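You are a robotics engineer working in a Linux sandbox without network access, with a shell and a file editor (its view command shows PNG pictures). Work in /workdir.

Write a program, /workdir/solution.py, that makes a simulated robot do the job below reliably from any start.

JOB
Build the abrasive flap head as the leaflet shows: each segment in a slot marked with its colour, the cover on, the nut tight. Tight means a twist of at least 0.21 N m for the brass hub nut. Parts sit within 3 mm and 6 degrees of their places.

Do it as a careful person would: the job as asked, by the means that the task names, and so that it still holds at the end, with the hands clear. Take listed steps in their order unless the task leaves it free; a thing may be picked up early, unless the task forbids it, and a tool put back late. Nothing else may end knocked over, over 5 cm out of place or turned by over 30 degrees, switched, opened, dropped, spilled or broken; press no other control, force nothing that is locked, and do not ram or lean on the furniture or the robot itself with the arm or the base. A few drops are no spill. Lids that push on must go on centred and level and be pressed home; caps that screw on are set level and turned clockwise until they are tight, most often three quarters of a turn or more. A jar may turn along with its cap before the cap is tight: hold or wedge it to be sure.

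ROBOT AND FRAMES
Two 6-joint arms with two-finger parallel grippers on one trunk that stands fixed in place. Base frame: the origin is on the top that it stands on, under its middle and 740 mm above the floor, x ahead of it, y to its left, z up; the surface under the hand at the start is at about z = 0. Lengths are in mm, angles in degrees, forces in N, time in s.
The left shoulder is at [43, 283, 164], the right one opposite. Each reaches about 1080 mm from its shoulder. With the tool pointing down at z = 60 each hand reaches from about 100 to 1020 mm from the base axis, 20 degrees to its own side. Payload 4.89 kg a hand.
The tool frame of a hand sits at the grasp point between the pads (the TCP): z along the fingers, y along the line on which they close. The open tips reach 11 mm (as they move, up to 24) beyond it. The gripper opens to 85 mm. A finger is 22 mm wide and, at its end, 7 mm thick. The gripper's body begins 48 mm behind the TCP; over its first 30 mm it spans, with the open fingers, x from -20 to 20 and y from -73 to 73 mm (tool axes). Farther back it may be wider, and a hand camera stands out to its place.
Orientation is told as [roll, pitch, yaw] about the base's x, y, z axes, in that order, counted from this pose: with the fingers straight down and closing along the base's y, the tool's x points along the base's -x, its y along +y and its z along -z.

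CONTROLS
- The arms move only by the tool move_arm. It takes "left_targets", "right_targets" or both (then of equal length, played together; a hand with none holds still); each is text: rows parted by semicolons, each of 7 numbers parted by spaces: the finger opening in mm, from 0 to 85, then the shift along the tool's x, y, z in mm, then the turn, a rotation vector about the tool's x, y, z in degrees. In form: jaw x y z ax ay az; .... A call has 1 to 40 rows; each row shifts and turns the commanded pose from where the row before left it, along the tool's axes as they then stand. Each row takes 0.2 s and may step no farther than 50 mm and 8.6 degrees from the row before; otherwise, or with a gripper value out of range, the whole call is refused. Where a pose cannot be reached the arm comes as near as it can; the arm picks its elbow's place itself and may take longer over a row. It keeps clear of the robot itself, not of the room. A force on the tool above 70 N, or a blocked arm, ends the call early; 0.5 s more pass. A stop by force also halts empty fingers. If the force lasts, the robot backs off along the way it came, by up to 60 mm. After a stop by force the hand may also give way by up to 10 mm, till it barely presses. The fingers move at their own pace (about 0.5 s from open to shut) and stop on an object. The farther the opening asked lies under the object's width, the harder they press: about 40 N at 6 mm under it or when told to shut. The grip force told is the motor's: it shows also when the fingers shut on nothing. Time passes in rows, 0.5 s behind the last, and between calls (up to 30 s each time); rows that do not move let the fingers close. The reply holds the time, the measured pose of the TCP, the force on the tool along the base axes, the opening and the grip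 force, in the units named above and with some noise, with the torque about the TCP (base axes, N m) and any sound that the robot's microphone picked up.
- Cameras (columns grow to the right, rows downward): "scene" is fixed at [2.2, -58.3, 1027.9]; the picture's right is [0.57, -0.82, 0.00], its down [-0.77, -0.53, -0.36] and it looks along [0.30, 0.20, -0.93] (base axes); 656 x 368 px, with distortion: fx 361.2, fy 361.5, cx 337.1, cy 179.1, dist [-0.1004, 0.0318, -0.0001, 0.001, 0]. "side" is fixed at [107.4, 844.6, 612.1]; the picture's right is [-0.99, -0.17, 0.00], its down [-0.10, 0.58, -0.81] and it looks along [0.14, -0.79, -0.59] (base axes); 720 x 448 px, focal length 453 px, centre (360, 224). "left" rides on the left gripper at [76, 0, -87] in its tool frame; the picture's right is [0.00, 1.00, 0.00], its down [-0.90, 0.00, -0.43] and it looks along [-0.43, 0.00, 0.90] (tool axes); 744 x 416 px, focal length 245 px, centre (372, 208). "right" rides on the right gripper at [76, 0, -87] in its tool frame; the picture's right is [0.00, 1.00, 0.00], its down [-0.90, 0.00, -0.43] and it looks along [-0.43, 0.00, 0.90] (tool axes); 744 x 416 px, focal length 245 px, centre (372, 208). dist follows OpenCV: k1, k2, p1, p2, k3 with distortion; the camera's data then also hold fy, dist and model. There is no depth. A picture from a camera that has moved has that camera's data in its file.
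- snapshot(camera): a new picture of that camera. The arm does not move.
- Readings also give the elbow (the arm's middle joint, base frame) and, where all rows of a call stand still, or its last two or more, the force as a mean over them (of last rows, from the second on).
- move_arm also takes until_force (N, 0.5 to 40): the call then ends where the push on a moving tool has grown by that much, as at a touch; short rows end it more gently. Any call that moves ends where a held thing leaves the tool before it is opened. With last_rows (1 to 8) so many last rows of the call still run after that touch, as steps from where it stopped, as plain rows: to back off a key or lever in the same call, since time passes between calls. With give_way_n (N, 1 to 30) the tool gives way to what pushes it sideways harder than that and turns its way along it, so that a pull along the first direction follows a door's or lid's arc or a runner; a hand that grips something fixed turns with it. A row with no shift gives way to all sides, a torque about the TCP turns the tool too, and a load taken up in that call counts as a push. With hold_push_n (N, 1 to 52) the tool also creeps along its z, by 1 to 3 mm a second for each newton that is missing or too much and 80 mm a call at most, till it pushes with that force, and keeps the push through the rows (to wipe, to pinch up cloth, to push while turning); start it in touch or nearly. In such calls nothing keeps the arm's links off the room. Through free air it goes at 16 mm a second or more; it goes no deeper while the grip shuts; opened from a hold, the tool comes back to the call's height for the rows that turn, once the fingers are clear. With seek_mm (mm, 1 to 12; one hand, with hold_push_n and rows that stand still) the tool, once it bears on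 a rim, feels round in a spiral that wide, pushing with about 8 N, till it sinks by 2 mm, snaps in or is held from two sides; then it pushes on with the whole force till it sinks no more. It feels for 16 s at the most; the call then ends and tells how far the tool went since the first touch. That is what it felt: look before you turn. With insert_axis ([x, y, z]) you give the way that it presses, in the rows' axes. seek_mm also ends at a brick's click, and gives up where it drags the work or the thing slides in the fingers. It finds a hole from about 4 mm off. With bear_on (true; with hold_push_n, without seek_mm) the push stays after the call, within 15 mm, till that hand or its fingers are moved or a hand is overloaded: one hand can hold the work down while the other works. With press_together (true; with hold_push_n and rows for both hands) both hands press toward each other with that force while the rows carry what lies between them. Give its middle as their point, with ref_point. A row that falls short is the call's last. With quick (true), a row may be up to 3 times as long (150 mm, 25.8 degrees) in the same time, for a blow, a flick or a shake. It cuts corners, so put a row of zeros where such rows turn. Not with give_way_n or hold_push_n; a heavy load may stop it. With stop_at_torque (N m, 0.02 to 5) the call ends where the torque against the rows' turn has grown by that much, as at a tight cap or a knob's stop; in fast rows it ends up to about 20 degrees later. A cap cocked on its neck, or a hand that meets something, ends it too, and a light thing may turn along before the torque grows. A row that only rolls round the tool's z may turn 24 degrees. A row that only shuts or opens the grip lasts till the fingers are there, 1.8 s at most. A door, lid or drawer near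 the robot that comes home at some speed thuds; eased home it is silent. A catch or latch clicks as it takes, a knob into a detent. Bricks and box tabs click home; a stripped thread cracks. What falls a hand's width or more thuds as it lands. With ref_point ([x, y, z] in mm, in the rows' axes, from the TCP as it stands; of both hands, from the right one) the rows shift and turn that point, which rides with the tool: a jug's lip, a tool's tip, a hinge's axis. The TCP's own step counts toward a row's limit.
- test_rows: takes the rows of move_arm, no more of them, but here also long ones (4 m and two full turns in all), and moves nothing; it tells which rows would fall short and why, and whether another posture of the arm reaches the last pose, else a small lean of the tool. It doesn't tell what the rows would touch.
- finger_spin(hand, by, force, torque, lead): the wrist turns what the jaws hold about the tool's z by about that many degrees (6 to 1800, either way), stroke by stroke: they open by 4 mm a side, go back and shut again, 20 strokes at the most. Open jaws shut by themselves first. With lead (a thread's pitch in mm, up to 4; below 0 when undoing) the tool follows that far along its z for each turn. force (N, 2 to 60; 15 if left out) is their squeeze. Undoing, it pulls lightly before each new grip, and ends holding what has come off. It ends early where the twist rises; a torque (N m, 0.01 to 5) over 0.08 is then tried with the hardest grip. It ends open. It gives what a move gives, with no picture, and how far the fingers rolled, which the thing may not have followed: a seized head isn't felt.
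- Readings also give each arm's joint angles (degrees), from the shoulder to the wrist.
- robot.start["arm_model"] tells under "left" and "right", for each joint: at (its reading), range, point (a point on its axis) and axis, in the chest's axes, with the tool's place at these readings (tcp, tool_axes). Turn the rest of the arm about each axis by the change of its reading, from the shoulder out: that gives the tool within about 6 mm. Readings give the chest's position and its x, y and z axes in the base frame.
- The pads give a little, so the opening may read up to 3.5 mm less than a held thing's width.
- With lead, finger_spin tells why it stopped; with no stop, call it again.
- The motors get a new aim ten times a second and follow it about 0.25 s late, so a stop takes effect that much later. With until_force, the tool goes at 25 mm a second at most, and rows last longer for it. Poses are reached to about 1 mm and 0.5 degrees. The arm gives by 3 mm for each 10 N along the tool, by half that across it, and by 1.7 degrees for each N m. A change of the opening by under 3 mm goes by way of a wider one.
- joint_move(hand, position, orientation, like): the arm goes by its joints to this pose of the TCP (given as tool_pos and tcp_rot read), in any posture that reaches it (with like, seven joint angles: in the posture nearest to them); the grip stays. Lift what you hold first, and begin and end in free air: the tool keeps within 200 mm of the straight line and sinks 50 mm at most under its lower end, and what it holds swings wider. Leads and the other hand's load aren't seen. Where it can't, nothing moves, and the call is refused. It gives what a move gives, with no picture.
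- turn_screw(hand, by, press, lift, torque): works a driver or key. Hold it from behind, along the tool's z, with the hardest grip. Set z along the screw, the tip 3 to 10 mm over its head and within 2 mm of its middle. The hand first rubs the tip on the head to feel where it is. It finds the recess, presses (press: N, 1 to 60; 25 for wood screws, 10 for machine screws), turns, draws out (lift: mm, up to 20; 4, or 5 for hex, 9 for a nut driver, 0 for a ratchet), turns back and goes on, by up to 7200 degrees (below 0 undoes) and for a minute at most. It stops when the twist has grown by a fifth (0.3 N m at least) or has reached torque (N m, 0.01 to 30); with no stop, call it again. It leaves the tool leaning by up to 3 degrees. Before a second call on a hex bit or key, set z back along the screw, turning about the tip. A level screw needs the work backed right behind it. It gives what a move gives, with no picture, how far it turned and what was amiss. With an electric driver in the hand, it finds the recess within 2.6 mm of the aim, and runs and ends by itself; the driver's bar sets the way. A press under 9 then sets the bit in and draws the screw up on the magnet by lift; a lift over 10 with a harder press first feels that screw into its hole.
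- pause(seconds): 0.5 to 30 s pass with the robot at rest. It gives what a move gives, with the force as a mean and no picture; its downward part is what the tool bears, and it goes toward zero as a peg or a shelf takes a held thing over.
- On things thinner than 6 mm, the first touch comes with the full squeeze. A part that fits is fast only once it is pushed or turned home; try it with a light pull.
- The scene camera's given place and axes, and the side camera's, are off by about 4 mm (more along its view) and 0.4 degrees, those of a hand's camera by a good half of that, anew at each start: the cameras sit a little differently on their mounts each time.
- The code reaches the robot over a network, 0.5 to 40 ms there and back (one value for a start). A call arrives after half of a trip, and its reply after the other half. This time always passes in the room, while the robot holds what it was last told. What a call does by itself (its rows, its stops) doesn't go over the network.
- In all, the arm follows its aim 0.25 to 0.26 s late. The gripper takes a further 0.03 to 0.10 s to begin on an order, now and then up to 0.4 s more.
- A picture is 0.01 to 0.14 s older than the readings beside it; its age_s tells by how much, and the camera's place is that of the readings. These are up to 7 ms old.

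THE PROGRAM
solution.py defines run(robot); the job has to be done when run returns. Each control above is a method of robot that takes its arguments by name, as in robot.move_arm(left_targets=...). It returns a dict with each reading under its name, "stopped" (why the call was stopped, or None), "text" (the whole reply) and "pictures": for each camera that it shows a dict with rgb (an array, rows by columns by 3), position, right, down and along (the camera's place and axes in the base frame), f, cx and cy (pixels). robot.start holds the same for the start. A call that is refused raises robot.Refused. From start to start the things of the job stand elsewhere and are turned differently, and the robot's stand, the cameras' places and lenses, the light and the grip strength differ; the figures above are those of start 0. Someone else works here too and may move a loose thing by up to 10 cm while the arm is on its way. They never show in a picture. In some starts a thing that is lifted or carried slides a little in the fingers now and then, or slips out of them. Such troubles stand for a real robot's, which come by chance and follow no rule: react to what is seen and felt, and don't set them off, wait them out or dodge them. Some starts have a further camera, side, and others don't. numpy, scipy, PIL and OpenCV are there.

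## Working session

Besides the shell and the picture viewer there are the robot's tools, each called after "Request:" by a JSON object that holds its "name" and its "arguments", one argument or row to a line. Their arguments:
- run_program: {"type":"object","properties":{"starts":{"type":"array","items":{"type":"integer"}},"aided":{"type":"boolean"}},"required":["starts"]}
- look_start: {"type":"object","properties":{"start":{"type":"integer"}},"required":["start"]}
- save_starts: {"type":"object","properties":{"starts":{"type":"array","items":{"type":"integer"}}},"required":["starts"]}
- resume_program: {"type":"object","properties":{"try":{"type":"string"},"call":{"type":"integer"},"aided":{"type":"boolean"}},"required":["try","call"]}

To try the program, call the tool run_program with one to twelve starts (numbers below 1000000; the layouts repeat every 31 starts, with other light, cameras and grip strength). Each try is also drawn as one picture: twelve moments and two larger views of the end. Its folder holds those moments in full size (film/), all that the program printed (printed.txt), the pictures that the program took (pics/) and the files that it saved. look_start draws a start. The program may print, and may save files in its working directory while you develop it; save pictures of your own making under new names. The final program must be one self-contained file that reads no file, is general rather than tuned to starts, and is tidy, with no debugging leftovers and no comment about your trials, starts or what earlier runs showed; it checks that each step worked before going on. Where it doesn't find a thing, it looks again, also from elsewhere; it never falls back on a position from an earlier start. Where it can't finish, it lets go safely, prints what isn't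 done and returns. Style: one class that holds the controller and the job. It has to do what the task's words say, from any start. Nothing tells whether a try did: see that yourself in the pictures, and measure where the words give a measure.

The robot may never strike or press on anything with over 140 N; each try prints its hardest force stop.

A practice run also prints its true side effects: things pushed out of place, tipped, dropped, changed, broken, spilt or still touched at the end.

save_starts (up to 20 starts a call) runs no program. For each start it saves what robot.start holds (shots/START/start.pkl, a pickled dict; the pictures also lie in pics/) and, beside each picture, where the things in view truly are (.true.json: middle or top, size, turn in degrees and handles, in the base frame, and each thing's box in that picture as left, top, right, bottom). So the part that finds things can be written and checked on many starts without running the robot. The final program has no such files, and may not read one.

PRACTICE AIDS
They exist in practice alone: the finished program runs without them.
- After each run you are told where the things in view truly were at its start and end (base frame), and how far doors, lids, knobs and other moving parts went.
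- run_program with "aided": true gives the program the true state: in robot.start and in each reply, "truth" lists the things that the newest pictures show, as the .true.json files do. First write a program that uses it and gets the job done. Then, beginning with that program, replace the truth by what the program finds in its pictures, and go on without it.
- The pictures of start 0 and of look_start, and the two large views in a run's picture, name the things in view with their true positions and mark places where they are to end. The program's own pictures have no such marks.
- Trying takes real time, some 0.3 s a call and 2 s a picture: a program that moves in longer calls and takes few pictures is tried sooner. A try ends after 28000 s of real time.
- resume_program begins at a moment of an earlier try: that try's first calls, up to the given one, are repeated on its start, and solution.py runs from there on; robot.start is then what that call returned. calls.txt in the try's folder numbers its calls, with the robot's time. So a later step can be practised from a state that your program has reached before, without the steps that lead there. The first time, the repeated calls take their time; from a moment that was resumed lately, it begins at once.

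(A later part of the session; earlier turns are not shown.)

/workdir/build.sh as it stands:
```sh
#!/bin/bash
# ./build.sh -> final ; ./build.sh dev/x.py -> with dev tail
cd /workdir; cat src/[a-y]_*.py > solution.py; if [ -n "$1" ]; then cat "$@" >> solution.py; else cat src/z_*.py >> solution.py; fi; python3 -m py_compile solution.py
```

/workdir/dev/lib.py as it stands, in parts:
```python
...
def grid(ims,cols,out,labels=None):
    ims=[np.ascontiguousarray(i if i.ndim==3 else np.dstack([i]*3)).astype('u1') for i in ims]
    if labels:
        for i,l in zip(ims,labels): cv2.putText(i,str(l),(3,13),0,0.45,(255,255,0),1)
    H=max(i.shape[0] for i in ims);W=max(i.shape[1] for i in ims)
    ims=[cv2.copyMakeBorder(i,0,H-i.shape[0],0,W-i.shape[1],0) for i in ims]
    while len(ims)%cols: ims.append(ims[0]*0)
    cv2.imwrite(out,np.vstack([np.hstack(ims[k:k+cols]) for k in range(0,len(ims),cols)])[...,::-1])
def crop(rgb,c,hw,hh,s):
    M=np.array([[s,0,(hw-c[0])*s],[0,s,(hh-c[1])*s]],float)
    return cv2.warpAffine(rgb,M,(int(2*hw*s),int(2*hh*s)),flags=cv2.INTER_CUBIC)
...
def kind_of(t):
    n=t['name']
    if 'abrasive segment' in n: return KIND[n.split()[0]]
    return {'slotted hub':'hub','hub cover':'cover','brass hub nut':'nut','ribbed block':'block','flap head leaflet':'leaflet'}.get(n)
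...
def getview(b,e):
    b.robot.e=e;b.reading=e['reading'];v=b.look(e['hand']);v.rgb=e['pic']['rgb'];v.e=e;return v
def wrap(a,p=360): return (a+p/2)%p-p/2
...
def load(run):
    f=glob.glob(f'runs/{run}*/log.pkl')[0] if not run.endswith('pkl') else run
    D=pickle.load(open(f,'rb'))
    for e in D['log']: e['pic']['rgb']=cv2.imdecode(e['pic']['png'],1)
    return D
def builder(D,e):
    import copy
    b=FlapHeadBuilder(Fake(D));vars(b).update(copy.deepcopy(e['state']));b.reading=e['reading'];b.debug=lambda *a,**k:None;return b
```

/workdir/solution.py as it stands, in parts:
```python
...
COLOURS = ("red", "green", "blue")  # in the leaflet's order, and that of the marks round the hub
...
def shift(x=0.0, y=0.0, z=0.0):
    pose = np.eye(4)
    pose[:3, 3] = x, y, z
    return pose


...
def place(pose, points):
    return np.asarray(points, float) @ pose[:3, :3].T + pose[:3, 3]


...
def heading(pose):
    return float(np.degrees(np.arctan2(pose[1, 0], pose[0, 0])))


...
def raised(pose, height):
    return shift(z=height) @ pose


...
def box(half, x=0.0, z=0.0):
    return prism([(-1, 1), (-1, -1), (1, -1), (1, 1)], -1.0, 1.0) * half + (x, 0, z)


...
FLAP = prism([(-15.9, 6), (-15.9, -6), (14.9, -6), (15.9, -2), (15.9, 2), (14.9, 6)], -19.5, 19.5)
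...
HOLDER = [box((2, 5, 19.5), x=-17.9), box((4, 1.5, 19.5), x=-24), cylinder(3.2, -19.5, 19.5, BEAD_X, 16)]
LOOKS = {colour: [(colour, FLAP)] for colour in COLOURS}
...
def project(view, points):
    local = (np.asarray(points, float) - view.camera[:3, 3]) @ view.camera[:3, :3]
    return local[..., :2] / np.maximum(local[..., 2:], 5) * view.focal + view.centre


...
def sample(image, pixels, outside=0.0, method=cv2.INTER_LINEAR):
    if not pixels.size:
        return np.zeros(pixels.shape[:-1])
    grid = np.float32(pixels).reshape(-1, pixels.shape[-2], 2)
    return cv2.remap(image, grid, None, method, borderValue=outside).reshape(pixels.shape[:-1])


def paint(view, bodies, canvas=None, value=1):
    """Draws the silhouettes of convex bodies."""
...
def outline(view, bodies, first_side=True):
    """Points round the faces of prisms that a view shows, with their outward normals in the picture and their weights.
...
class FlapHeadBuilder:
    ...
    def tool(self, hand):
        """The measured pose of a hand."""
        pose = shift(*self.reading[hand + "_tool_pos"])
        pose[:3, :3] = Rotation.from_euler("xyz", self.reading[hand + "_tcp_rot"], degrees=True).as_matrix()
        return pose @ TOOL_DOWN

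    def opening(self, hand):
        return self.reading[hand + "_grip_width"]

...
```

```bash
cd /workdir && cat src/i_job.py src/z_run.py; echo ------; cat dev/tail.py; echo -----; cat dev/sum.py; echo ----; cat dev/show.sh; echo ----; cat dev/resume_fix.py; echo ----; cat dev/exp2.py
```

```text
    # ------------------------------------------------------------------ the job

    def set_aside(self, part):
        """Takes a part to the open table, and stands it upright there if it can."""
        known = part.kind not in COLOURS or tilt(part.pose[:3, 2]) < 50 or self.read_way_up(part)
        grasp = self.plan(part, self.free_places(part.kind, known, (part,)))
        held = grasp and self.pick(part, grasp)
        if held:
            self.put_down(held, known)

    def has_room(self, kind, without=()):
        """Whether a hand that points down could put a part of this kind on the hub."""
        middle, width = (0.0, 2 * HALF_FLAP[1]) if kind in COLOURS else ROUND_GRIPS[kind][:2]
        grip = np.linalg.inv(shift(z=middle + tip_reach(width) - 8) @ TOOL_DOWN)
        return any(self.best_target(hand, grip, width, self.hub_places(kind, without), without) for hand in SIDE)

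    def make_room(self, kind):
        """Clears away what lies in the way of a part of this kind, or else moves the hub."""
        near = sorted((part for part in self.loose if distance(part.pose, self.hub) < 150),
                      key=lambda part: (not self.has_room(kind, (part,)), distance(part.pose, self.hub)))
        self.debug("make room", kind, [part.kind for part in near])
        if near and self.has_room(kind, near):
            part = self.examine(near[0])
            if part and not self.has_room(kind):
                self.set_aside(part)
        else:
            self.inspect_hub()
            if not self.has_room(kind, near):
                self.move_hub(kind, near)
                self.inspect_hub()

    def move_hub(self, kind, without):
        """Slides and turns the hub by its stud, as little as is needed to put a part of this kind on it."""
        start = self.hub
        moves = sorted(product((0, 20, 45, 80), range(0, 360, 45), (0, 25, -25, 60, -60, 100, -100)),
                       key=lambda move: move[0] + abs(move[2]))
        for far, direction, angle in (move for move in moves if move[0] or not move[1]):
            way = straight(start, shift(*place(turn(z=direction), (far, 0, 0))) @ start @ turn(z=angle), 8, 6)
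            middles = np.array([start] + way)[:, :3, 3] + 10 * UP
            gaps = np.min([function(middles, *shape) for function, *shape in self.solids(("hub",))], axis=0)
            self.hub = way[-1]
            serves = gaps.min() >= min(gaps[0], 76) and self.has_room(kind, without)
            self.hub = start
            for hand, yaw in product(SIDE, range(0, 360, 30)) if serves else ():
                poses = [pose @ shift(z=HUB_TOP + 29) @ turn(z=yaw) @ TOOL_DOWN for pose in [start] + way]
                room = np.min(self.clearance(hand, poses + [raised(pose, 45) for pose in poses], 30, NO_LOAD, ("hub",)))
                if room > 8 and self.reach(hand, raised(poses[0], 40), 30.0) and self.close_on(hand, poses[0], 8):
                    self.debug("move hub", far, direction, angle, hand, yaw)
                    self.follow(hand, [raised(pose, 2) for pose in poses] + poses[-1:])
                    self.let_go(hand, 20)
                    return

    def fit_part(self, kind):
        """One go at putting a part on the hub. If it lies badly or has no room, sets that right instead."""
        if not self.has_room(kind):
            self.make_room(kind)
            return
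        part = self.locate(kind)
        if part is None:
            return
        grasp = tilt(part.pose[:3, 2]) < 50 and self.plan(part, self.hub_places(kind, (part,)), True, 5 if kind == "nut" else 35)
        if not grasp:
            self.set_aside(part)
            return
        held = self.pick(part, grasp)
        if held is None:
            return
        place_on_hub = self.bring_over_hub(held)
        if place_on_hub is None or not self.lower(held, place_on_hub, *ENTRIES[kind]):
            self.put_down(held)
            return
        self.let_go(held.hand)
        self.inspect_hub()

    def crooked_slots(self):
        return [slot for slot, pose in self.seated.items()
                if distance(seat(slot), pose) > 2.6 or abs(heading(relative(seat(slot), pose))) > 4]

    def press_home(self, slot):
        """Takes hold of a segment that sits askew or high in its slot, sets it straight and pushes it down."""
        self.inspect_hub()
        if slot not in self.crooked_slots():
            return
        part, home = Record(kind=colour_of(slot), pose=self.hub @ self.seated.pop(slot)), self.hub @ seat(slot)
        grasp = self.plan(part, [(0, home, slot)], True, 20)
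        self.seated[slot] = relative(self.hub, part.pose)
        if grasp and self.reach(grasp.hand, grasp.pose @ shift(z=-45), 24.0) and self.close_on(grasp.hand, grasp.pose, grasp.width):
            goal = home @ relative(part.pose, grasp.pose)
            self.glide(grasp.hand, raised(goal, max(0, (part.pose - home)[2, 3])), 2)
            self.touches(grasp.hand, raised(goal, -5), 10, 2)
            self.let_go(grasp.hand)
        self.inspect_hub()

    def nut_stroke(self, height):
        """The hand that can turn the nut farthest in one go, the pose from which, and by how much."""
        poses = [self.hub @ shift(z=height) @ TOOL_DOWN @ turn(z=angle) for angle in range(0, 360, 8)]
        strokes = []
        for hand in SIDE:
            rooms = [self.clearance(hand, [raised(pose, up) for pose in poses], 50, NO_LOAD, ("hub",)) for up in (-10, 40)]
            blocked = np.append(np.tile(np.min(rooms, axis=(0, 1)) < 5, 2), True)
            strokes += [(min(8 * blocked[first:].argmax() - 8, 296), -self.effort(hand, pose, 50), hand, pose)
                        for first, pose in enumerate(poses)]
        angle, _, hand, pose = max(strokes, key=lambda stroke: stroke[:2])
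        return hand, pose, angle

    def tighten(self):
        """Runs the nut down and tightens it, pressing on it so that the table holds the hub."""
        hand, start, stroke = self.nut_stroke(self.nut_height + NUT_GRIP_HEIGHT)
        arm, width = self.arms[hand], ROUND_GRIPS["nut"][1]
        if stroke < 40 or not self.reach(hand, raised(start, 40), width + 14) or not self.close_on(hand, start, width):
            self.failed.append(start)
            self.inspect_hub()
            return
        snug, push, left = False, 12, self.nut_height - NUT_SEAT
        for _ in range(40):
            step, torque = (2, TIGHT_TORQUE) if snug else (8, TIGHT_TORQUE / 2)
            path = [arm.aim @ turn(z=angle) for angle in (0, 0, *range(0, min(stroke, 37 * step) + 1, step))]
            before = self.reading[hand + "_joint angles"][-1]
            self.follow(hand, path, hold_push_n=push, stop_at_torque=torque)
            turned = abs(self.reading[hand + "_joint angles"][-1] - before)
            resisted = "torque" in (self.reading["stopped"] or "")
            self.debug("stroke", snug, push, turned, resisted, self.tool(hand)[:3, 3] - start[:3, 3], self.reading[hand + "_ft_force"], self.reading[hand + "_wrist_torque"], self.opening(hand))
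            self.set_jaw(hand, width + 14)
            arm.aim = self.tool(hand)
            left -= THREAD_PITCH * turned / 360
            if snug and resisted or left < -4 or push > 24:
                break
            push += 4 * (snug or resisted)
            snug = snug or resisted
            rows = int(turned // 23) + 1
            self.follow(hand, [arm.aim @ turn(z=-turned * row / rows) for row in range(1, rows + 1)])
            start = raised(start, NUT_SEAT + max(left, 0) + NUT_GRIP_HEIGHT - start[2, 3])
            self.settle(hand, start)
            self.set_jaw(hand, 0)
            if not self.holds(hand, width):
                self.set_jaw(hand, width + 14)
                snug = False
                break
        self.inspect_hub()
        self.tight = snug and resisted and self.nut_height is not None and self.nut_height < NUT_SEAT + 2.8

    def prepare(self):
        """Finds the hub and the parts, and how the cameras sit."""
        self.survey()
        for hand, arm in self.arms.items():
            arm.calibrated = arm.calibrated or self.hub is not None and self.calibrate(hand)

    def steps(self):
        """What is left to do, in order, as (words, method, arguments ...)."""
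        steps = [("find the hub", self.prepare)] * (not all(arm.calibrated for arm in self.arms.values()))
        steps += [(f"set a {colour_of(slot)} segment straight", self.press_home, slot) for slot in self.crooked_slots()]
        steps += [(f"put a {colour} segment in", self.fit_part, colour) for colour in COLOURS for _ in self.empty_slots(colour)]
        steps += [("put the cover on", self.fit_part, "cover")] * (not self.covered)
        steps += [("put the nut on", self.fit_part, "nut")] * (self.nut_height is None)
        return steps + [("tighten the nut", self.tighten)] * (not self.tight)

    def build(self):
        for hand in SIDE:
            self.glide(hand, raised(self.arms[hand].aim, max(0, 400 - self.arms[hand].aim[2, 3])), 40)
        fewest, goes = len(self.steps()), 0
        while self.steps() and goes < MOST_GOES:
            _, method, *arguments = self.steps()[0]
            self.debug("STEP", _, goes)
            method(*arguments)
            goes += 1
            if len(self.steps()) < fewest:
                fewest, goes, self.failed, self.searches = len(self.steps()), 0, [], 0

    def work(self):
        """Does the job as far as it can be done, and takes the hands away."""
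        try:
            self.build()
        except (RuntimeError, self.robot.Refused) as trouble:
            print("Stopped:", trouble)
        for hand, arm in self.arms.items():
            if len(arm.load):
                self.touches(hand, raised(arm.aim, -self.lowest(hand, arm.aim)), 3)
            if arm.jaw == 0:
                self.let_go(hand)
            self.park(hand)
        print("Not done: " + ", ".join(step[0] for step in self.steps()) if self.steps() else "The flap head is built.")


def run(robot):
    FlapHeadBuilder(robot).work()
------
    def debug(self, *a, tag=None):
        def f(x):
            if isinstance(x, (float, np.floating)): return '%.2f' % x
            if isinstance(x, np.ndarray): return str(np.round(x, 2).tolist())
            return str(x)
        print('%.0f' % self.reading['t'], *map(f, a))
        if tag and LOG: LOG[-1].setdefault('tags', []).append(tag)
LOG = []
import pickle, sys, traceback, copy
class Spy:
    def __init__(s, r): s.r = r; s.start = r.start; s.Refused = r.Refused; s.n = 0
    def __getattr__(s, k): return getattr(s.r, k)
    def move_arm(s, **k):
        r = s.r.move_arm(**k); s.n += 1
        x = {a: v for a, v in r.items() if not a.startswith(('left_', 'right_', 'chest', 'stopped', 'head')) and a not in ('t', 'text', 'pictures', 'truth') and 'joints allow' not in a}
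        if x or (r['stopped'] and 'as was asked' not in r['stopped'] and 'amount asked' not in r['stopped']): print('   !! call', s.n, r['t'], r['stopped'], x)
        return r
    def snapshot(s, camera):
        r = s.r.snapshot(camera=camera); b = s.b; s.n += 1
        pic = dict(r['pictures'][camera]); pic['png'] = cv2.imencode('.png', pic.pop('rgb'))[1]
        who = [f.name for f in traceback.extract_stack()[:-2] if not f.name.startswith('<')][-2:]
        LOG.append(dict(tag=tuple(who), call=s.n, hand=camera, pic=pic, reading={k: v for k, v in b.reading.items() if k not in ('pictures', 'truth', 'arm_model')}, truth=r.get('truth'),
                        state=copy.deepcopy({k: v for k, v in vars(b).items() if k not in ('robot', 'reading')})))
        print('   pic', len(LOG) - 1, 'call', s.n, camera, *who)
        return r
def run(robot):
    spy = Spy(robot); b = spy.b = FlapHeadBuilder(spy)
    try:
        b.work() if hasattr(b, 'work') else b.build()
    except Exception: traceback.print_exc(file=sys.stdout); print('CRASH')
    finally:
        pickle.dump(dict(start=dict(robot.start), log=LOG), open('log.pkl', 'wb'))
    print(' ' * 2500)
-----
# summary of runs: python3 dev/sum.py 016
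import sys,glob,re
for d in sorted(glob.glob(f'runs/{sys.argv[1]}_*'),key=lambda d:int(d.split('start')[1])):
    L=[l.rstrip() for l in open(d+'/printed.txt') if l.strip() and not l.startswith('   pic')]
    W=[l.split() for l in L];o=[]
    for l,w in zip(L,W):
        if len(w)<2: o.append(l);continue
        if w[1]=='STEP' and w[-1]!='0' or 'straight' in l: o.append(f"{w[0]}:{w[4]}{'!' if 'straight' in l else ''}#{w[-1]}")
        elif w[1] in('lost','touched','make','move','slipped'): o.append(f"{w[0]}:{w[1].upper()}")
        elif w[1]=='put': o.append('put%s'%('L' if float(w[-1])>45 else ''))
        elif w[1]=='lower' and '[0.0, 0.0, 0.0]' not in l[:32]: o.append('+')
        elif w[0]=='!!': o.append('!!'+' '.join(w[3:])[:110]+';')
        elif w[0] in('Stopped:','Not','The','CRASH') or 'Error' in w[0]: o.append(l[:90])
    print(d[5:],' '.join(o))
----
#!/bin/bash
# dev/show.sh run t0 t1 [all]
awk -v a=$2 -v b=$3 -v all=$4 '{ if ($1 ~ /^[0-9]+$/) t=$1; if (t>=a && t<=b && NF && (all || ($2!="slot" && $1!="pic"))) print }' runs/$1/printed.txt | cut -c1-${W:-150}
----

def fix_start(robot):
    import pickle
    if not robot.start.get('pictures') or 'left' not in robot.start['pictures'] or 'right' not in robot.start['pictures']:
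        robot.start['pictures']={h:robot.snapshot(camera=h)['pictures'][h] for h in SIDE}
----

def run(robot):
    fix_start(robot)
    b=FlapHeadBuilder(robot); h=min(SIDE,key=lambda h:b.tool(h)[2,3]); b.arms[h].jaw=0; o=OTHER[h]
    def show(tag):
        r=b.reading; s=robot.snapshot(camera=h); t={t['name']:t for t in s['truth']}
        print(tag,r[h+'_tool_pos'],r[h+'_tcp_rot'][2],'F',r[h+'_ft_force'],'T',r[h+'_wrist_torque'][2],r[h+'_gripper_force'],[(v['yaw']) for k,v in t.items() if k in('brass hub nut','slotted hub')],t['slotted hub']['centre'])
    for a in (60,):
        T=b.arms[h].aim;p=straight(T,T@turn(z=a),9,2)
        b.follow(h,p+p[-1:]*3); show('turn')
    b.set_jaw(h,47)
    b.hub=shift(218,-41.6); b.covered=True
    s=robot.snapshot(camera=h); yaw=[t['yaw'] for t in s['truth'] if t['name']=='slotted hub'][0]
    b.hub=b.hub@turn(z=yaw+30); b.seated={k:seat(k) for k in range(9)}
    b.leaflet=shift(532,-11)@turn(z=-7)@shift(-94)
    b.glide(h,b.arms[h].aim@turn(z=-70))
    opts=[b.hub@slot_frame(k)@shift(48,0,49)@turn(y=sl)@turn(z=180)@TOOL_DOWN@shift(-11,0,-24) for k in range(9) for sl in (45,52)]
    r=np.array(b.clearance(o,opts,0,NO_LOAD,('hub',),other=b.arms[h].aim));print(r.round())
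    G=opts[r.min(0).argmax()]
    print(b.travel(o,raised(G,8)@shift(z=-70),0.0), b.settle(o,raised(G,8)))
    print(b.touches(o,raised(G,-12),5,2),b.tool(o)[:3,3]-G[:3,3],b.reading[o+'_ft_force'])
    print(b.glide(o,raised(b.arms[o].aim,-5),1)); b.rest(o);print(b.tool(o)[:3,3]-G[:3,3],b.reading[o+'_ft_force'])
    for by,tq in ((50,0.25),(10,0.3),(10,0.35),(10,0.45)):
        b.reading=robot.finger_spin(hand=h,by=by,force=60,torque=tq,lead=1.25); show('spin'); print({k:v for k,v in b.reading.items() if not k.startswith(('left_','right_','chest','text','truth'))},b.reading[o+'_ft_force'])
    b.arms[h].aim=b.tool(h);b.set_jaw(h,47); b.glide(h,raised(b.arms[h].aim,80)); b.glide(o,raised(b.arms[o].aim,10)@shift(z=-30))
    print(' '*2500)
```

```bash
cd /workdir && ./build.sh dev/tail.py && cat dev/lib.py && cat dev/t_plan.py && ls runs | tail -30
```

```text
import pickle,glob,cv2,numpy as np,sys,os,time
sys.path.insert(0,'/workdir')
np.set_printoptions(precision=2,suppress=True,linewidth=200)
def logs(pat='runs/*/log.pkl',first=9):
    return [f for f in sorted(glob.glob(pat)) if int(f.split('/')[1][:3])>=first]
def grid(ims,cols,out,labels=None):
    ims=[np.ascontiguousarray(i if i.ndim==3 else np.dstack([i]*3)).astype('u1') for i in ims]
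    if labels:
        for i,l in zip(ims,labels): cv2.putText(i,str(l),(3,13),0,0.45,(255,255,0),1)
    H=max(i.shape[0] for i in ims);W=max(i.shape[1] for i in ims)
    ims=[cv2.copyMakeBorder(i,0,H-i.shape[0],0,W-i.shape[1],0) for i in ims]
    while len(ims)%cols: ims.append(ims[0]*0)
    cv2.imwrite(out,np.vstack([np.hstack(ims[k:k+cols]) for k in range(0,len(ims),cols)])[...,::-1])
def crop(rgb,c,hw,hh,s):
    M=np.array([[s,0,(hw-c[0])*s],[0,s,(hh-c[1])*s]],float)
    return cv2.warpAffine(rgb,M,(int(2*hw*s),int(2*hh*s)),flags=cv2.INTER_CUBIC)
def pproj(pic,P):
    q=(np.array(P,float)-pic['position'])@np.array([pic['right'],pic['down'],pic['along']]).T
    return q[...,:2]/q[...,2:]*pic['f']+[pic['cx']-.5,pic['cy']-.5]
def seg_pose(t):
    T=shift(*t['centre'])@turn(z=t['yaw'])@turn(x=t['tilt'] if t['tilt']>60 else 0)
    if t['tilt']==0 and t['centre'][2]==20: T[2,3]=19.5
    return T@shift(9)
KIND={'coarse':'red','medium':'green','fine':'blue'}
def kind_of(t):
    n=t['name']
    if 'abrasive segment' in n: return KIND[n.split()[0]]
    return {'slotted hub':'hub','hub cover':'cover','brass hub nut':'nut','ribbed block':'block','flap head leaflet':'leaflet'}.get(n)
def all_truth(D):
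    T={}
    for e in [D['start']]+D['log']:
        for t in e['truth']:
            if kind_of(t): T[(t['name'],round(t['centre'][0]/1),round(t['centre'][1]/1))]=t
    return list(T.values())
class Fake:
    def __init__(s,D): s.start=D['start'];s.e=None
    def snapshot(s,camera): return {'pictures':{camera:s.e['pic']}}
def getview(b,e):
    b.robot.e=e;b.reading=e['reading'];v=b.look(e['hand']);v.rgb=e['pic']['rgb'];v.e=e;return v
def wrap(a,p=360): return (a+p/2)%p-p/2
def overlay(v):
    im=v.rgb.copy();im[v.hidden>0]=im[v.hidden>0]*.6+np.array([70,0,70]);return im
def load(run):
    f=glob.glob(f'runs/{run}*/log.pkl')[0] if not run.endswith('pkl') else run
    D=pickle.load(open(f,'rb'))
    for e in D['log']: e['pic']['rgb']=cv2.imdecode(e['pic']['png'],1)
    return D
def builder(D,e):
    import copy
    b=FlapHeadBuilder(Fake(D));vars(b).update(copy.deepcopy(e['state']));b.reading=e['reading'];b.debug=lambda *a,**k:None;return b
exec(open('dev/lib.py').read())
from solution import *
import json
def world(n):
    st=pickle.load(open(f'shots/{n}/start.pkl','rb'));b=FlapHeadBuilder(Record(start=st));T={}
    for f in glob.glob(f'shots/{n}/pics/*.true.json'):
        j=json.load(open(f))
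        for t in (j if isinstance(j,list) else j['things']):
            if kind_of(t): T[(t['name'],*t['centre'])]=t
    for t in T.values():
        k=kind_of(t);P=shift(*t['centre'][:2])@turn(z=t['yaw'])
        if k=='leaflet': b.leaflet=P@turn(z=90)@shift(-94)
        elif k=='hub': b.hub=P@turn(z=30)
        elif k=='block': b.blocks.append(Record(pose=P,length=t['size'][0]))
        else: b.loose.append(Record(kind=k,pose=seg_pose(t) if k in COLOURS else P,measured=True,t=t))
    for h in SIDE: b.arms[h].aim=b.park_pose(h)
    return b
if __name__=='__main__':
  for n in [int(a) for a in sys.argv[1:]] or [42 if i==11 else i for i in range(31)]:
    b=world(n);o=[];t0=time.time()
    b.reach=lambda *a:True;b.look=lambda h:h
    for kd in(*COLOURS,'cover','nut'):
        for p in [p for p in b.loose if p.kind==kd]:
            b.failed=[];s=''
            if not b.views_of((*p.pose[:2,3],18),p): s+='NOVIEW '
            g=tilt(p.pose[:3,2])<50 and b.plan(p,b.hub_places(kd),True,5 if kd=='nut' else 35)
            for k in range(3):
                if g: break
                g=b.plan(p,b.free_places(kd,True,(p,)))
                if not g: s+='NOGRASP ';break
                b.loose=[q for q in b.loose if q is not p]
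                t=b.best_target(g.hand,relative(g.pose,p.pose),g.width,b.free_places(kd));s+='move(%s w%d s%d c%.0f)'%(g.hand[0],g.width,tilt(-g.pose[:3,2]),g.cost+t[0]);p.pose=t[1]
                g=tilt(p.pose[:3,2])<50 and b.plan(p,b.hub_places(kd),True,5 if kd=='nut' else 35)
            b.loose=[q for q in b.loose if q is not p]
            if g:
                t=b.best_target(g.hand,relative(g.pose,p.pose),g.width,b.hub_places(kd))
                if kd in COLOURS: b.seated[t[2]]=seat(t[2])
                sl=tilt(-g.pose[:3,2]);fc=kd in COLOURS and relative(g.pose,p.pose)[0,0]>0
                if sl>1 or fc or g.cost+t[0]>36: s+='%s s%.0f %s c%.0f'%(g.hand[0],sl,'back'*int(fc),g.cost+t[0])
            else: s+='FAIL'
            if s: o.append('%s%s: %s'%(kd,[int(x) for x in p.t['centre'][:2]],s))
    print(n,b.hub[:2,3],len(b.blocks),' | '.join(o),'t%.0f'%(time.time()-t0),flush=True)
011_start5
012_start5
013_start0
013_start1
013_start12
013_start13
013_start17
013_start18
013_start2
013_start21
013_start22
013_start26
013_start3
013_start7
014_start28
014_start5
014_start9
015_start5
016_start0
016_start1
016_start2
016_start3
016_start4
016_start5
016_start6
016_start7
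017_start7
018_start7
019_start7
020_start7
```

```bash
cd /workdir && cat > dev/t_slide.py <<'E'
exec(open('dev/lib.py').read())
from solution import *
for run in sys.argv[1:]:
    D=load(run);print(run)
    for i,e in enumerate(D['log']):
        for tag,h in e.get('tags',[]):
            if tag!='grip' or 'bring_over_hub' not in e['tag']: continue
            b=builder(D,e);tool=b.tool(h['hand']);P=tool@h['grip']
            ts=[t for t in e['truth'] if kind_of(t)==h['kind']]
            if not ts: print(i,h['kind'],'not in truth');continue
            c=place(P,(-9,0,0) if h['kind'] in COLOURS else (0,0,8.5))
            t=min(ts,key=lambda t:np.linalg.norm(t['centre']-c))
            print(i,h['kind'],(np.array(t['centre'])-c)@P[:3,:3],'tilt',t['tilt'],'yaw %.0f'%wrap(t['yaw']-heading(P)) if h['kind'] in COLOURS else '')
E
python3 dev/t_slide.py 016_start7 016_start6 016_start1 016_start2 016_start4 2>&1 | awk '{printf "%s; ", $0} /^016/ {print ""}' | sed 's/  */ /g'
```

```text
016_start7; 
18 red [ 0.73 -0.37 -2.19] tilt 2 yaw 0; 52 red [-0.23 0.17 -0.38] tilt 0 yaw -0; 64 red [ 0.26 0.49 -0.33] tilt 0 yaw 0; 71 green [-0.25 0.08 0.25] tilt 0 yaw 0; 85 green [-0.59 0.09 0.01] tilt 1 yaw -0; 92 green [0.28 0.61 0.08] tilt 0 yaw -0; 99 blue [-0.21 0.1 -0.12] tilt 0 yaw -0; 106 blue [ 0.51 -0.03 0.55] tilt 0 yaw -0; 113 blue [ 0.61 -0.32 -0.29] tilt 0 yaw -0; 120 cover [ 0.14 -0.78 0. ] tilt 1 ; 127 nut [-0.14 0.72 1.19] tilt 1 ; 016_start6; 
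18 red [-0.77 0.07 -0.17] tilt 0 yaw 0; 25 red [-0.47 -0.26 0.3 ] tilt 0 yaw -0; 36 red [ 0.68 -0.1 0.11] tilt 0 yaw 0; 43 green [-0.62 0.25 0.47] tilt 0 yaw -0; 50 green [-1.27 -0.23 -0.14] tilt 0 yaw -0; 57 green [-0.7 0.14 -0.1 ] tilt 0 yaw -0; 64 blue [-0.41 -0.18 0.52] tilt 0 yaw -0; 77 blue [-0.38 0.26 0.54] tilt 0 yaw -0; 84 blue [-0.87 -0.39 -0.2 ] tilt 0 yaw 0; 91 cover [ 0.26 0.19 -0.4 ] tilt 1 ; 98 nut [-0.24 -0.14 0.2 ] tilt 0 ; 016_start1; 
18 red [-0.4 -0.14 -0.2 ] tilt 0 yaw 0; 25 red [0.4 0.15 0.06] tilt 0 yaw 0; 41 red [-0.04 0.35 0.03] tilt 0 yaw 0; 48 green [0.49 0.09 0.83] tilt 0 yaw -0; 55 green [-0.82 -0.04 -0.09] tilt 0 yaw 0; 62 green [-0.45 0.54 -0.37] tilt 0 yaw 0; 69 blue [ 0.22 -0.09 0.48] tilt 0 yaw 0; 80 blue [ 0.11 0.22 -0.26] tilt 0 yaw 0; 87 blue [-0.13 -0.62 -0.31] tilt 1 yaw 0; 94 cover [ 0.26 0.04 -0.11] tilt 1 ; 105 nut [-0.47 -0.47 0.09] tilt 1 ; 016_start2; 
18 red [-0.31 -0.2 -0.36] tilt 0 yaw 0; 25 red [-0.24 0.51 0.32] tilt 0 yaw 0; 43 red [-0.11 -0.42 0.19] tilt 0 yaw 0; 50 green [-0.9 0.63 -0.42] tilt 0 yaw 0; 57 green [-0.33 -0.25 0.43] tilt 0 yaw 0; 64 green [-0.54 0.32 0.2 ] tilt 0 yaw -0; 75 blue [-0.56 0.33 -0.5 ] tilt 0 yaw 0; 87 blue [-0.59 -0.28 0.32] tilt 0 yaw 0; 94 blue [-0.83 -0.24 -0.05] tilt 0 yaw 0; 101 cover [ 0.62 -0.14 -0.5 ] tilt 0 ; 108 nut [0.09 0.07 0.3 ] tilt 1 ; 016_start4; 
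18 red [-0.47 0.18 -0.4 ] tilt 0 yaw -0; 25 red [-0.52 -0.25 0.3 ] tilt 0 yaw 0; 32 red [-0.88 -0.03 -3.6 ] tilt 2 yaw 0; 39 green [-0.1 -0.03 0.4 ] tilt 0 yaw 0; 46 green [-0.55 -0.54 -7.6 ] tilt 7 yaw -1; 53 green [-0.68 0.17 0.25] tilt 1 yaw -0; 58 green [-0.73 0.19 -0.08] tilt 0 yaw 0; 65 blue [ 0.04 -0.2 -4. ] tilt 4 yaw 0; 72 blue [0.07 0.31 0.42] tilt 0 yaw 0; 79 blue [-0.66 0.21 0.22] tilt 0 yaw -0; 86 cover [ 0.11 -0.18 -0. ] tilt 0 ; 93 nut [ 0.1 -0.23 1.1 ] tilt 1 ; 
```

```bash
cd /workdir && grep -v "^   pic" runs/016_start4/printed.txt | grep -E " (grip|lower|STEP|closed) " | cut -c1-130 | sed -n 9,48p
```

```text
121 grip 0.91 [-0.31, 0.2, 0.21] [-0.06, 0.03, 0.12]
126 grip 0.90 [-0.53, -0.58, 0.43] [-0.01, -0.11, 0.05]
137 lower [0.0, 0.0, 0.0] -0.30 [-0.2, -0.5, 0.0] [0.49, 0.23]
142 STEP put a red segment in 0
161 closed 12.00 36.40 [-0.3, -0.2, 0.1] [-0.16, 0.41, 0.08]
161 grip 0.81 [-0.38, 0.49, 1.12] [0.38, 0.61, -0.5]
170 grip 0.82 [1.08, 0.82, 2.12] [0.58, -0.38, -0.46]
180 lower [0.0, 0.0, 0.0] 4.10 [0.4, 0.2, 0.8] [0.27, 0.24]
191 STEP put a green segment in 0
209 closed 12.20 37.00 [-0.7, -0.1, 0.2] [-0.05, -0.65, -0.52]
209 grip 0.87 [-0.45, -0.01, 0.24] [-1.2, 0.38, 1.87]
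217 grip 0.35 [-0.22, 1.39, 1.83] [-1.01, 2.12, 1.7]
227 lower [0.0, 0.0, 0.0] -0.10 [1.1, 0.4, 0.2] [-0.25, 0.84]
233 STEP put a green segment in 0
251 closed 12.00 37.00 [0.1, 0.2, -0.1] [-0.98, -0.46, 0.48]
251 grip 0.41 [-0.38, -0.3, 1.73] [-0.43, 1.3, 1.73]
259 grip 0.00 [-0.71, -0.29, 1.41] [-0.43, 1.37, 1.73]
268 lower [0.0, 0.0, 0.0] 23.40 [-0.2, 1.4, -1.0] [-1.16, 1.17]
274 lower [-1.2, 0.0, 0.0] 18.60 [-0.1, 0.2, -0.7] [-1.26, 2.27]
280 lower [-2.4, 0.0, 0.0] 7.80 [-0.3, -0.5, 0.4] [-3.06, 4.67]
286 STEP put a green segment in 1
309 closed 12.00 36.60 [0.2, -0.6, 0.0] [0.22, 0.13, 0.38]
309 grip 0.88 [-0.59, -0.63, 0.41] [0.16, 0.79, -0.27]
324 grip 0.89 [-0.75, -0.52, 0.61] [0.19, 0.82, -0.52]
332 lower [0.0, 0.0, 0.0] 38.80 [0.6, -1.0, 0.4] [-0.08, 0.05]
335 lower [-1.2, 0.0, 0.0] 38.70 [0.8, 0.0, 0.9] [-1.08, 1.55]
338 lower [1.2, 0.0, 0.0] 38.80 [0.4, -0.7, 0.5] [0.52, -0.55]
341 lower [0.0, -1.2, 0.0] 38.90 [0.7, 0.2, 1.4] [-1.18, -0.55]
344 lower [0.0, 1.2, 0.0] 38.90 [-0.2, -1.1, 0.7] [-0.38, 0.65]
348 lower [-1.2, -1.2, 0.0] 38.70 [-0.5, -0.5, 1.5] [-2.08, 0.25]
351 lower [-1.2, 1.2, 0.0] 38.90 [0.4, -0.4, 1.0] [0.02, 2.05]
354 lower [1.2, -1.2, 0.0] 38.90 [0.5, -0.3, 2.1] [-0.48, -1.15]
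357 lower [1.2, 1.2, 0.0] 38.90 [-0.1, -0.6, 1.4] [0.52, -0.15]
360 lower [-2.4, 0.0, 0.0] 38.90 [0.5, 0.0, 1.1] [-1.58, 2.45]
363 lower [2.4, 0.0, 0.0] 39.10 [0.5, 0.7, 1.1] [0.82, -1.35]
367 lower [-2.4, -1.2, 0.0] 38.90 [0.3, -1.2, 0.7] [-2.88, 1.55]
370 lower [-2.4, 1.2, 0.0] 39.00 [-0.1, -0.6, 0.9] [-0.78, 3.05]
386 STEP put a green segment in 2
406 closed 12.30 36.60 [-0.1, 0.8, -0.1] [-0.17, 0.71, -0.22]
406 grip 0.80 [1.14, 0.14, -1.34] [-0.46, 5.04, 1.0]
```

```bash
cd /workdir && cat > dev/t_x.py <<'E'
exec(open('dev/lib.py').read())
from solution import *
D=load('016_start4');ims=[];L=[]
for i in (38,39,45,46,64,65):
    e=D['log'][i];b=builder(D,e);v=getview(b,e);h=e['tags'][0][1]
    im=v.rgb.copy();c=project(v,place(v.tool@h['grip'],(-9,0,0)))
    s=4;im=crop(im,c,60,55,s)
    im=np.clip((im/255.)**0.6*255,0,255).astype('u1')
    for body in [FLAP]+HOLDER:
        p,n,w=outline(v,[place(v.tool@h['grip'],body)])
        for q in (project(v,p)-c+(60,55))*s: cv2.circle(im,(int(q[0]),int(q[1])),1,(255,255,0),-1)
    ims.append(im);L.append(i)
grid([ims[k] for k in (0,2,4,1,3,5)],3,'v_slide.png',[L[k] for k in (0,2,4,1,3,5)])
E
python3 dev/t_x.py
```

```text
(no output)
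```

View /workdir/v_slide.png

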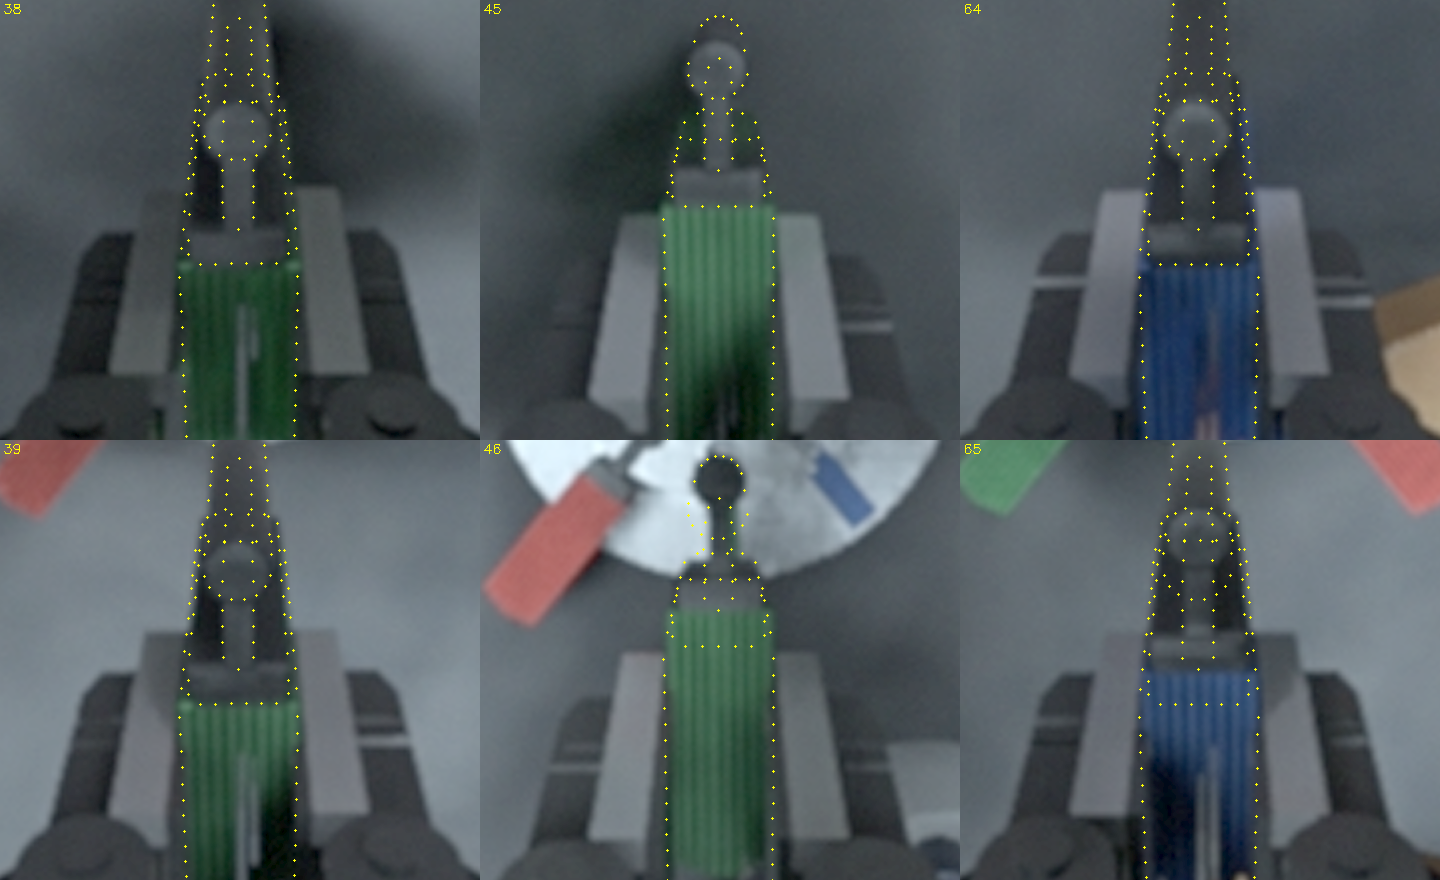

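```bash
cd /workdir && for r in runs/016_*; do grep -v "^   pic" $r/printed.txt | grep -v " slot " | grep -B3 -A3 "left the tool" | cut -c1-140; done
```

```text
109 closed 11.70 25.10 [0.4, -0.7, 0.7] [-0.7, -0.01, 0.11]
109 grip 0.87 [-0.0, 0.05, -0.0] [0.46, 0.1, -0.33]
   !! call 79 120.9 None {'heard': 'thud'}
   !! call 80 122.1 stopped in row 4 (left hand): the held thing left the tool; the commanded pose is now the measured one {}
124 lost
124 lost
124 lost
--
170 closed 12.10 24.70 [0.5, -0.3, -0.4] [0.66, -0.36, 0.45]
170 grip 0.88 [0.5, 0.24, -0.67] [0.12, 1.57, -0.11]
173 put down 28.93 [340.0, -310.0, 19.5] 0.00
   !! call 119 176.1 stopped in row 8 (right hand): the held thing left the tool; the commanded pose is now the measured one {}
182 lost
182 lost
182 lost
```

```bash
cd /workdir && cat > dev/t_slide2.py <<'E'
exec(open('dev/lib.py').read())
from solution import *
def sunk(self, held, view):
        half = self.opening(held.hand) / 2
        fingers = paint(view, [place(view.tool @ shift(y=side * (half + 11)), box((12, 12, 45), z=-20)) for side in (-1, 1)])
        def sharpness(depth):
            layer, body = LOOKS[held.kind][0]
            points, normals, weights = outline(view, [place(raised(view.tool @ held.grip, -depth), body)], layer not in COLOURS)
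            pixels = project(view, points)
            steps = sample(view.layers[layer], pixels - 1.5*normals) - sample(view.layers[layer], pixels + 1.5*normals)
            weights = weights * (sample(fingers, pixels) == 0) * np.maximum(-normals[:, 1],0)**2
            return weights @ steps / (weights.sum() + 1)
        ds=np.arange(-2, 14, 0.5);s=np.array([sharpness(d) for d in ds])
        return ds[s.argmax()], s.max(), s[np.abs(ds-ds[s.argmax()])>2.4].max()
for run in sys.argv[1:]:
    D=load(run);o=[]
    for i,e in enumerate(D['log']):
        for tag,h in e.get('tags',[]):
            if tag!='grip' or 'bring_over_hub' not in e['tag']: continue
            b=builder(D,e);tool=b.tool(h['hand']);P=tool@h['grip']
            ts=[t for t in e['truth'] if kind_of(t)==h['kind']]
            c=place(P,(-9,0,0) if h['kind'] in COLOURS else (0,0,8.5))
            t=min(ts,key=lambda t:np.linalg.norm(t['centre']-c))
            r=sunk(b,Record(**h),getview(b,e))
            o.append('%s %.1f>%.1f(%.0f/%.0f)'%(h['kind'][0],c[2]-t['centre'][2],*r))
    print(run,' '.join(o))
E
python3 dev/t_slide2.py 016_start{0,1,2,3,4,5,6,7}
```

```text
016_start0 r -0.4>0.0(17/1) r 0.4>0.0(12/0) r -0.3>0.0(9/0) g 2.2>2.5(6/0) g 0.5>-1.0(12/6) g 0.4>0.0(8/1) b 0.5>-0.5(10/1) b -0.6>-0.5(6/0)
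016_start1 r 0.2>-0.5(13/1) r -0.1>-1.0(11/1) r -0.0>0.0(13/1) g -0.8>-0.5(5/0) g 0.1>0.0(2/0) g 0.4>8.5(7/7) b -0.5>-0.5(10/1) b 0.3>0.5(10/0) b 0.3>-0.5(12/1) c 0.1>0.0(10/8) n -0.1>12.5(9/4)
016_start2 r 0.4>0.5(23/23) r -0.3>0.0(17/0) r -0.2>-0.5(2/0) g 0.4>0.0(3/0) g -0.4>-0.5(8/0) g -0.2>-0.5(6/1) b 0.5>0.0(12/1) b -0.3>0.0(8/1) b 0.0>0.0(13/0) c 0.5>-0.5(22/15) n -0.3>12.5(8/5)
016_start3 r -0.1>-0.5(11/1) r -0.7>0.0(4/0) r -0.5>1.0(21/14) r 0.5>0.0(15/2)
016_start4 r 0.4>0.0(6/0) r -0.3>0.0(10/0) r 3.6>9.0(32/25) g -0.4>0.0(6/1) g 7.6>13.5(4/1) g -0.3>-1.0(10/1) g 0.1>-1.0(4/3) b 4.0>6.0(10/2) b -0.4>-0.5(5/0) b -0.2>-0.5(19/2) c 0.0>3.5(5/3) n -1.1>12.0(8/3)
016_start5 r -0.3>-0.5(26/3) r -0.5>-0.5(13/1) r 0.2>0.5(10/1) g 0.3>0.0(7/1) g -0.7>-0.5(3/0) g 0.2>-0.5(3/0) b -0.5>0.0(8/1) b 0.0>0.5(11/0) b 0.5>0.0(2/0) c 0.5>3.5(7/3) n -0.0>11.5(9/5)
016_start6 r 0.2>0.0(10/1) r -0.3>0.0(15/1) r -0.1>-0.5(11/1) g -0.5>-0.5(5/0) g 0.1>0.0(7/0) g 0.1>-0.5(5/1) b -0.5>0.0(20/10) b -0.5>-0.5(10/1) b 0.2>-0.5(11/1) c 0.4>-1.5(16/9) n -0.2>13.0(8/4)
016_start7 r 2.2>3.5(19/2) r 0.4>0.0(11/1) r 0.3>0.5(14/1) g -0.3>-0.5(6/0) g -0.0>0.5(4/0) g -0.1>-0.5(1/0) b 0.1>0.0(13/1) b -0.6>0.0(12/2) b 0.3>-0.5(8/0) c -0.0>-0.5(20/20) n -1.2>12.5(9/5)
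```

```bash
cd /workdir && cat > dev/t_x.py <<'E'
exec(open('dev/lib.py').read())
from solution import *
ims=[];L=[]
for run,idx in (('016_start1',(62,94,105)),('016_start4',(32,86,93)),('016_start7',(18,120,127))):
  D=load(run)
  for i in idx:
    e=D['log'][i];b=builder(D,e);v=getview(b,e);h=e['tags'][0][1]
    im=v.rgb.copy();c=project(v,place(v.tool,(10,0,10)))
    s=3;im=crop(im,c,70,55,s)
    im=np.clip((im/255.)**0.6*255,0,255).astype('u1')
    for _,body in LOOKS[h['kind']]:
        p,n,w=outline(v,[place(v.tool@h['grip'],body)])
        for q in (project(v,p)-c+(70,55))*s: cv2.circle(im,(int(q[0]),int(q[1])),1,(255,255,0),-1)
    ims.append(im);L.append(i)
grid(ims,3,'v_slide.png',L)
E
python3 dev/t_x.py
```

```text
(no output)
```

View /workdir/v_slide.png

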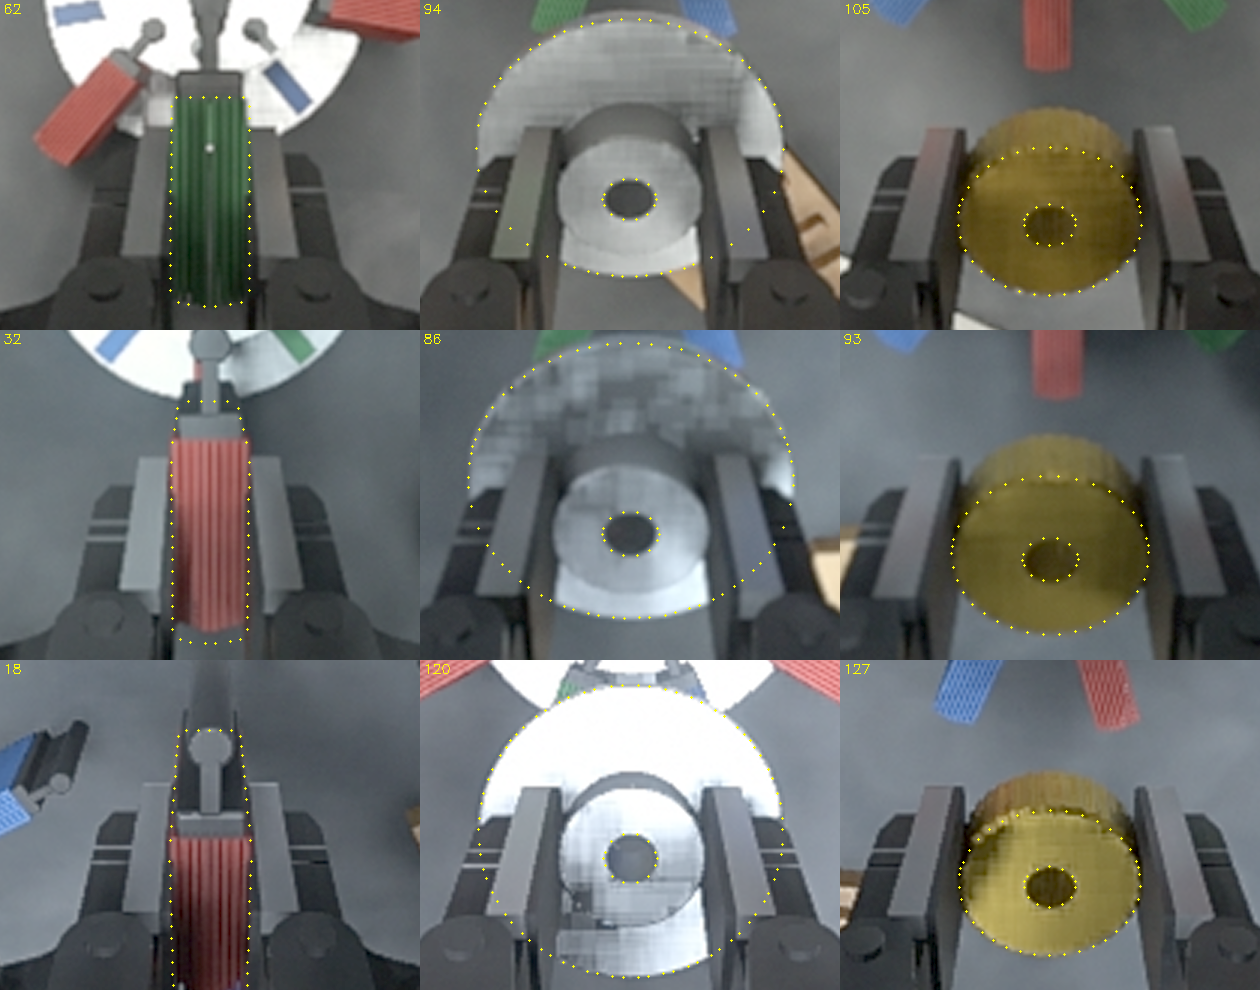

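```bash
cd /workdir && python3 - <<'E'
s=open('dev/t_slide2.py').read()
a=s.index('        def sharpness');b=s.index('for run in')
s=s[:a]+'''        def sharpness(depth):
            total = 0.0
            for layer, body in LOOKS[held.kind]:
                points, normals, weights = outline(view, [place(raised(view.tool @ held.grip, -depth), body)], layer not in COLOURS)
                pixels = project(view, points)
                steps = sample(view.layers[layer], pixels - 1.5*normals) - sample(view.layers[layer], pixels + 1.5*normals)
                weights = weights * (sample(fingers, pixels) == 0) * normals[:, 1]**2
                total += weights @ np.tanh(steps / 10) / (weights.sum() + 1)
            return total
        ds=np.arange(-2, 16, 0.5);s=np.array([sharpness(d) for d in ds])
        return ds[s.argmax()], 100*s[ds<2.6].max(), 100*s[ds>2.6].max()
'''+s[b:]
open('dev/t_slide2.py','w').write(s)
E
python3 dev/t_slide2.py 016_start{0,1,2,3,4,5,6,7}
```

```text
016_start0 r -0.4>-1.5(44/6) r 0.4>0.0(81/3) r -0.3>0.5(54/1) g 2.2>1.5(54/29) g 0.5>0.0(50/19) g 0.4>0.5(57/5) b 0.5>0.0(53/4) b -0.6>-0.5(34/9)
016_start1 r 0.2>0.0(59/3) r -0.1>-0.5(69/4) r -0.0>0.5(66/3) g -0.8>-0.5(50/1) g 0.1>0.0(41/-2) g 0.4>1.5(43/42) b -0.5>0.0(71/12) b 0.3>1.0(48/11) b 0.3>-0.5(61/-0) c 0.1>0.0(158/48) n -0.1>0.0(80/25)
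016_start2 r 0.4>1.5(73/70) r -0.3>0.0(82/7) r -0.2>-0.5(64/-9) g 0.4>0.0(56/1) g -0.4>0.0(38/5) g -0.2>0.0(44/3) b 0.5>0.5(67/4) b -0.3>0.0(52/3) b 0.0>0.0(71/2) c 0.5>0.0(114/64) n -0.3>0.5(63/27)
016_start3 r -0.1>0.0(73/0) r -0.7>0.0(31/9) r -0.5>3.0(45/48) r 0.5>-1.0(37/9)
016_start4 r 0.4>0.0(68/1) r -0.3>0.0(79/0) r 3.6>5.5(41/82) g -0.4>0.0(29/4) g 7.6>15.5(-0/40) g -0.3>-0.5(65/5) g 0.1>0.0(42/1) b 4.0>5.5(20/56) b -0.4>0.0(40/7) b -0.2>0.0(59/23) c 0.0>0.5(131/40) n -1.1>0.0(82/23)
016_start5 r -0.3>0.5(53/5) r -0.5>0.0(41/1) r 0.2>0.5(84/4) g 0.3>0.5(44/3) g -0.7>0.0(35/-2) g 0.2>0.0(47/1) b -0.5>0.5(43/5) b 0.0>0.5(35/5) b 0.5>0.5(28/3) c 0.5>1.0(37/36) n -0.0>-0.5(118/27)
016_start6 r 0.2>0.0(71/-0) r -0.3>0.0(77/6) r -0.1>0.0(58/3) g -0.5>-0.5(56/1) g 0.1>0.5(30/4) g 0.1>0.5(42/3) b -0.5>0.5(61/38) b -0.5>0.0(52/19) b 0.2>0.0(51/1) c 0.4>-0.5(120/43) n -0.2>0.5(59/25)
016_start7 r 2.2>3.5(68/74) r 0.4>0.5(73/0) r 0.3>0.5(70/7) g -0.3>-0.5(50/7) g -0.0>0.5(34/6) g -0.1>-0.5(42/-3) b 0.1>0.0(68/3) b -0.6>0.5(42/5) b 0.3>0.0(74/17) c -0.0>-0.5(157/113) n -1.2>0.5(142/28)
```

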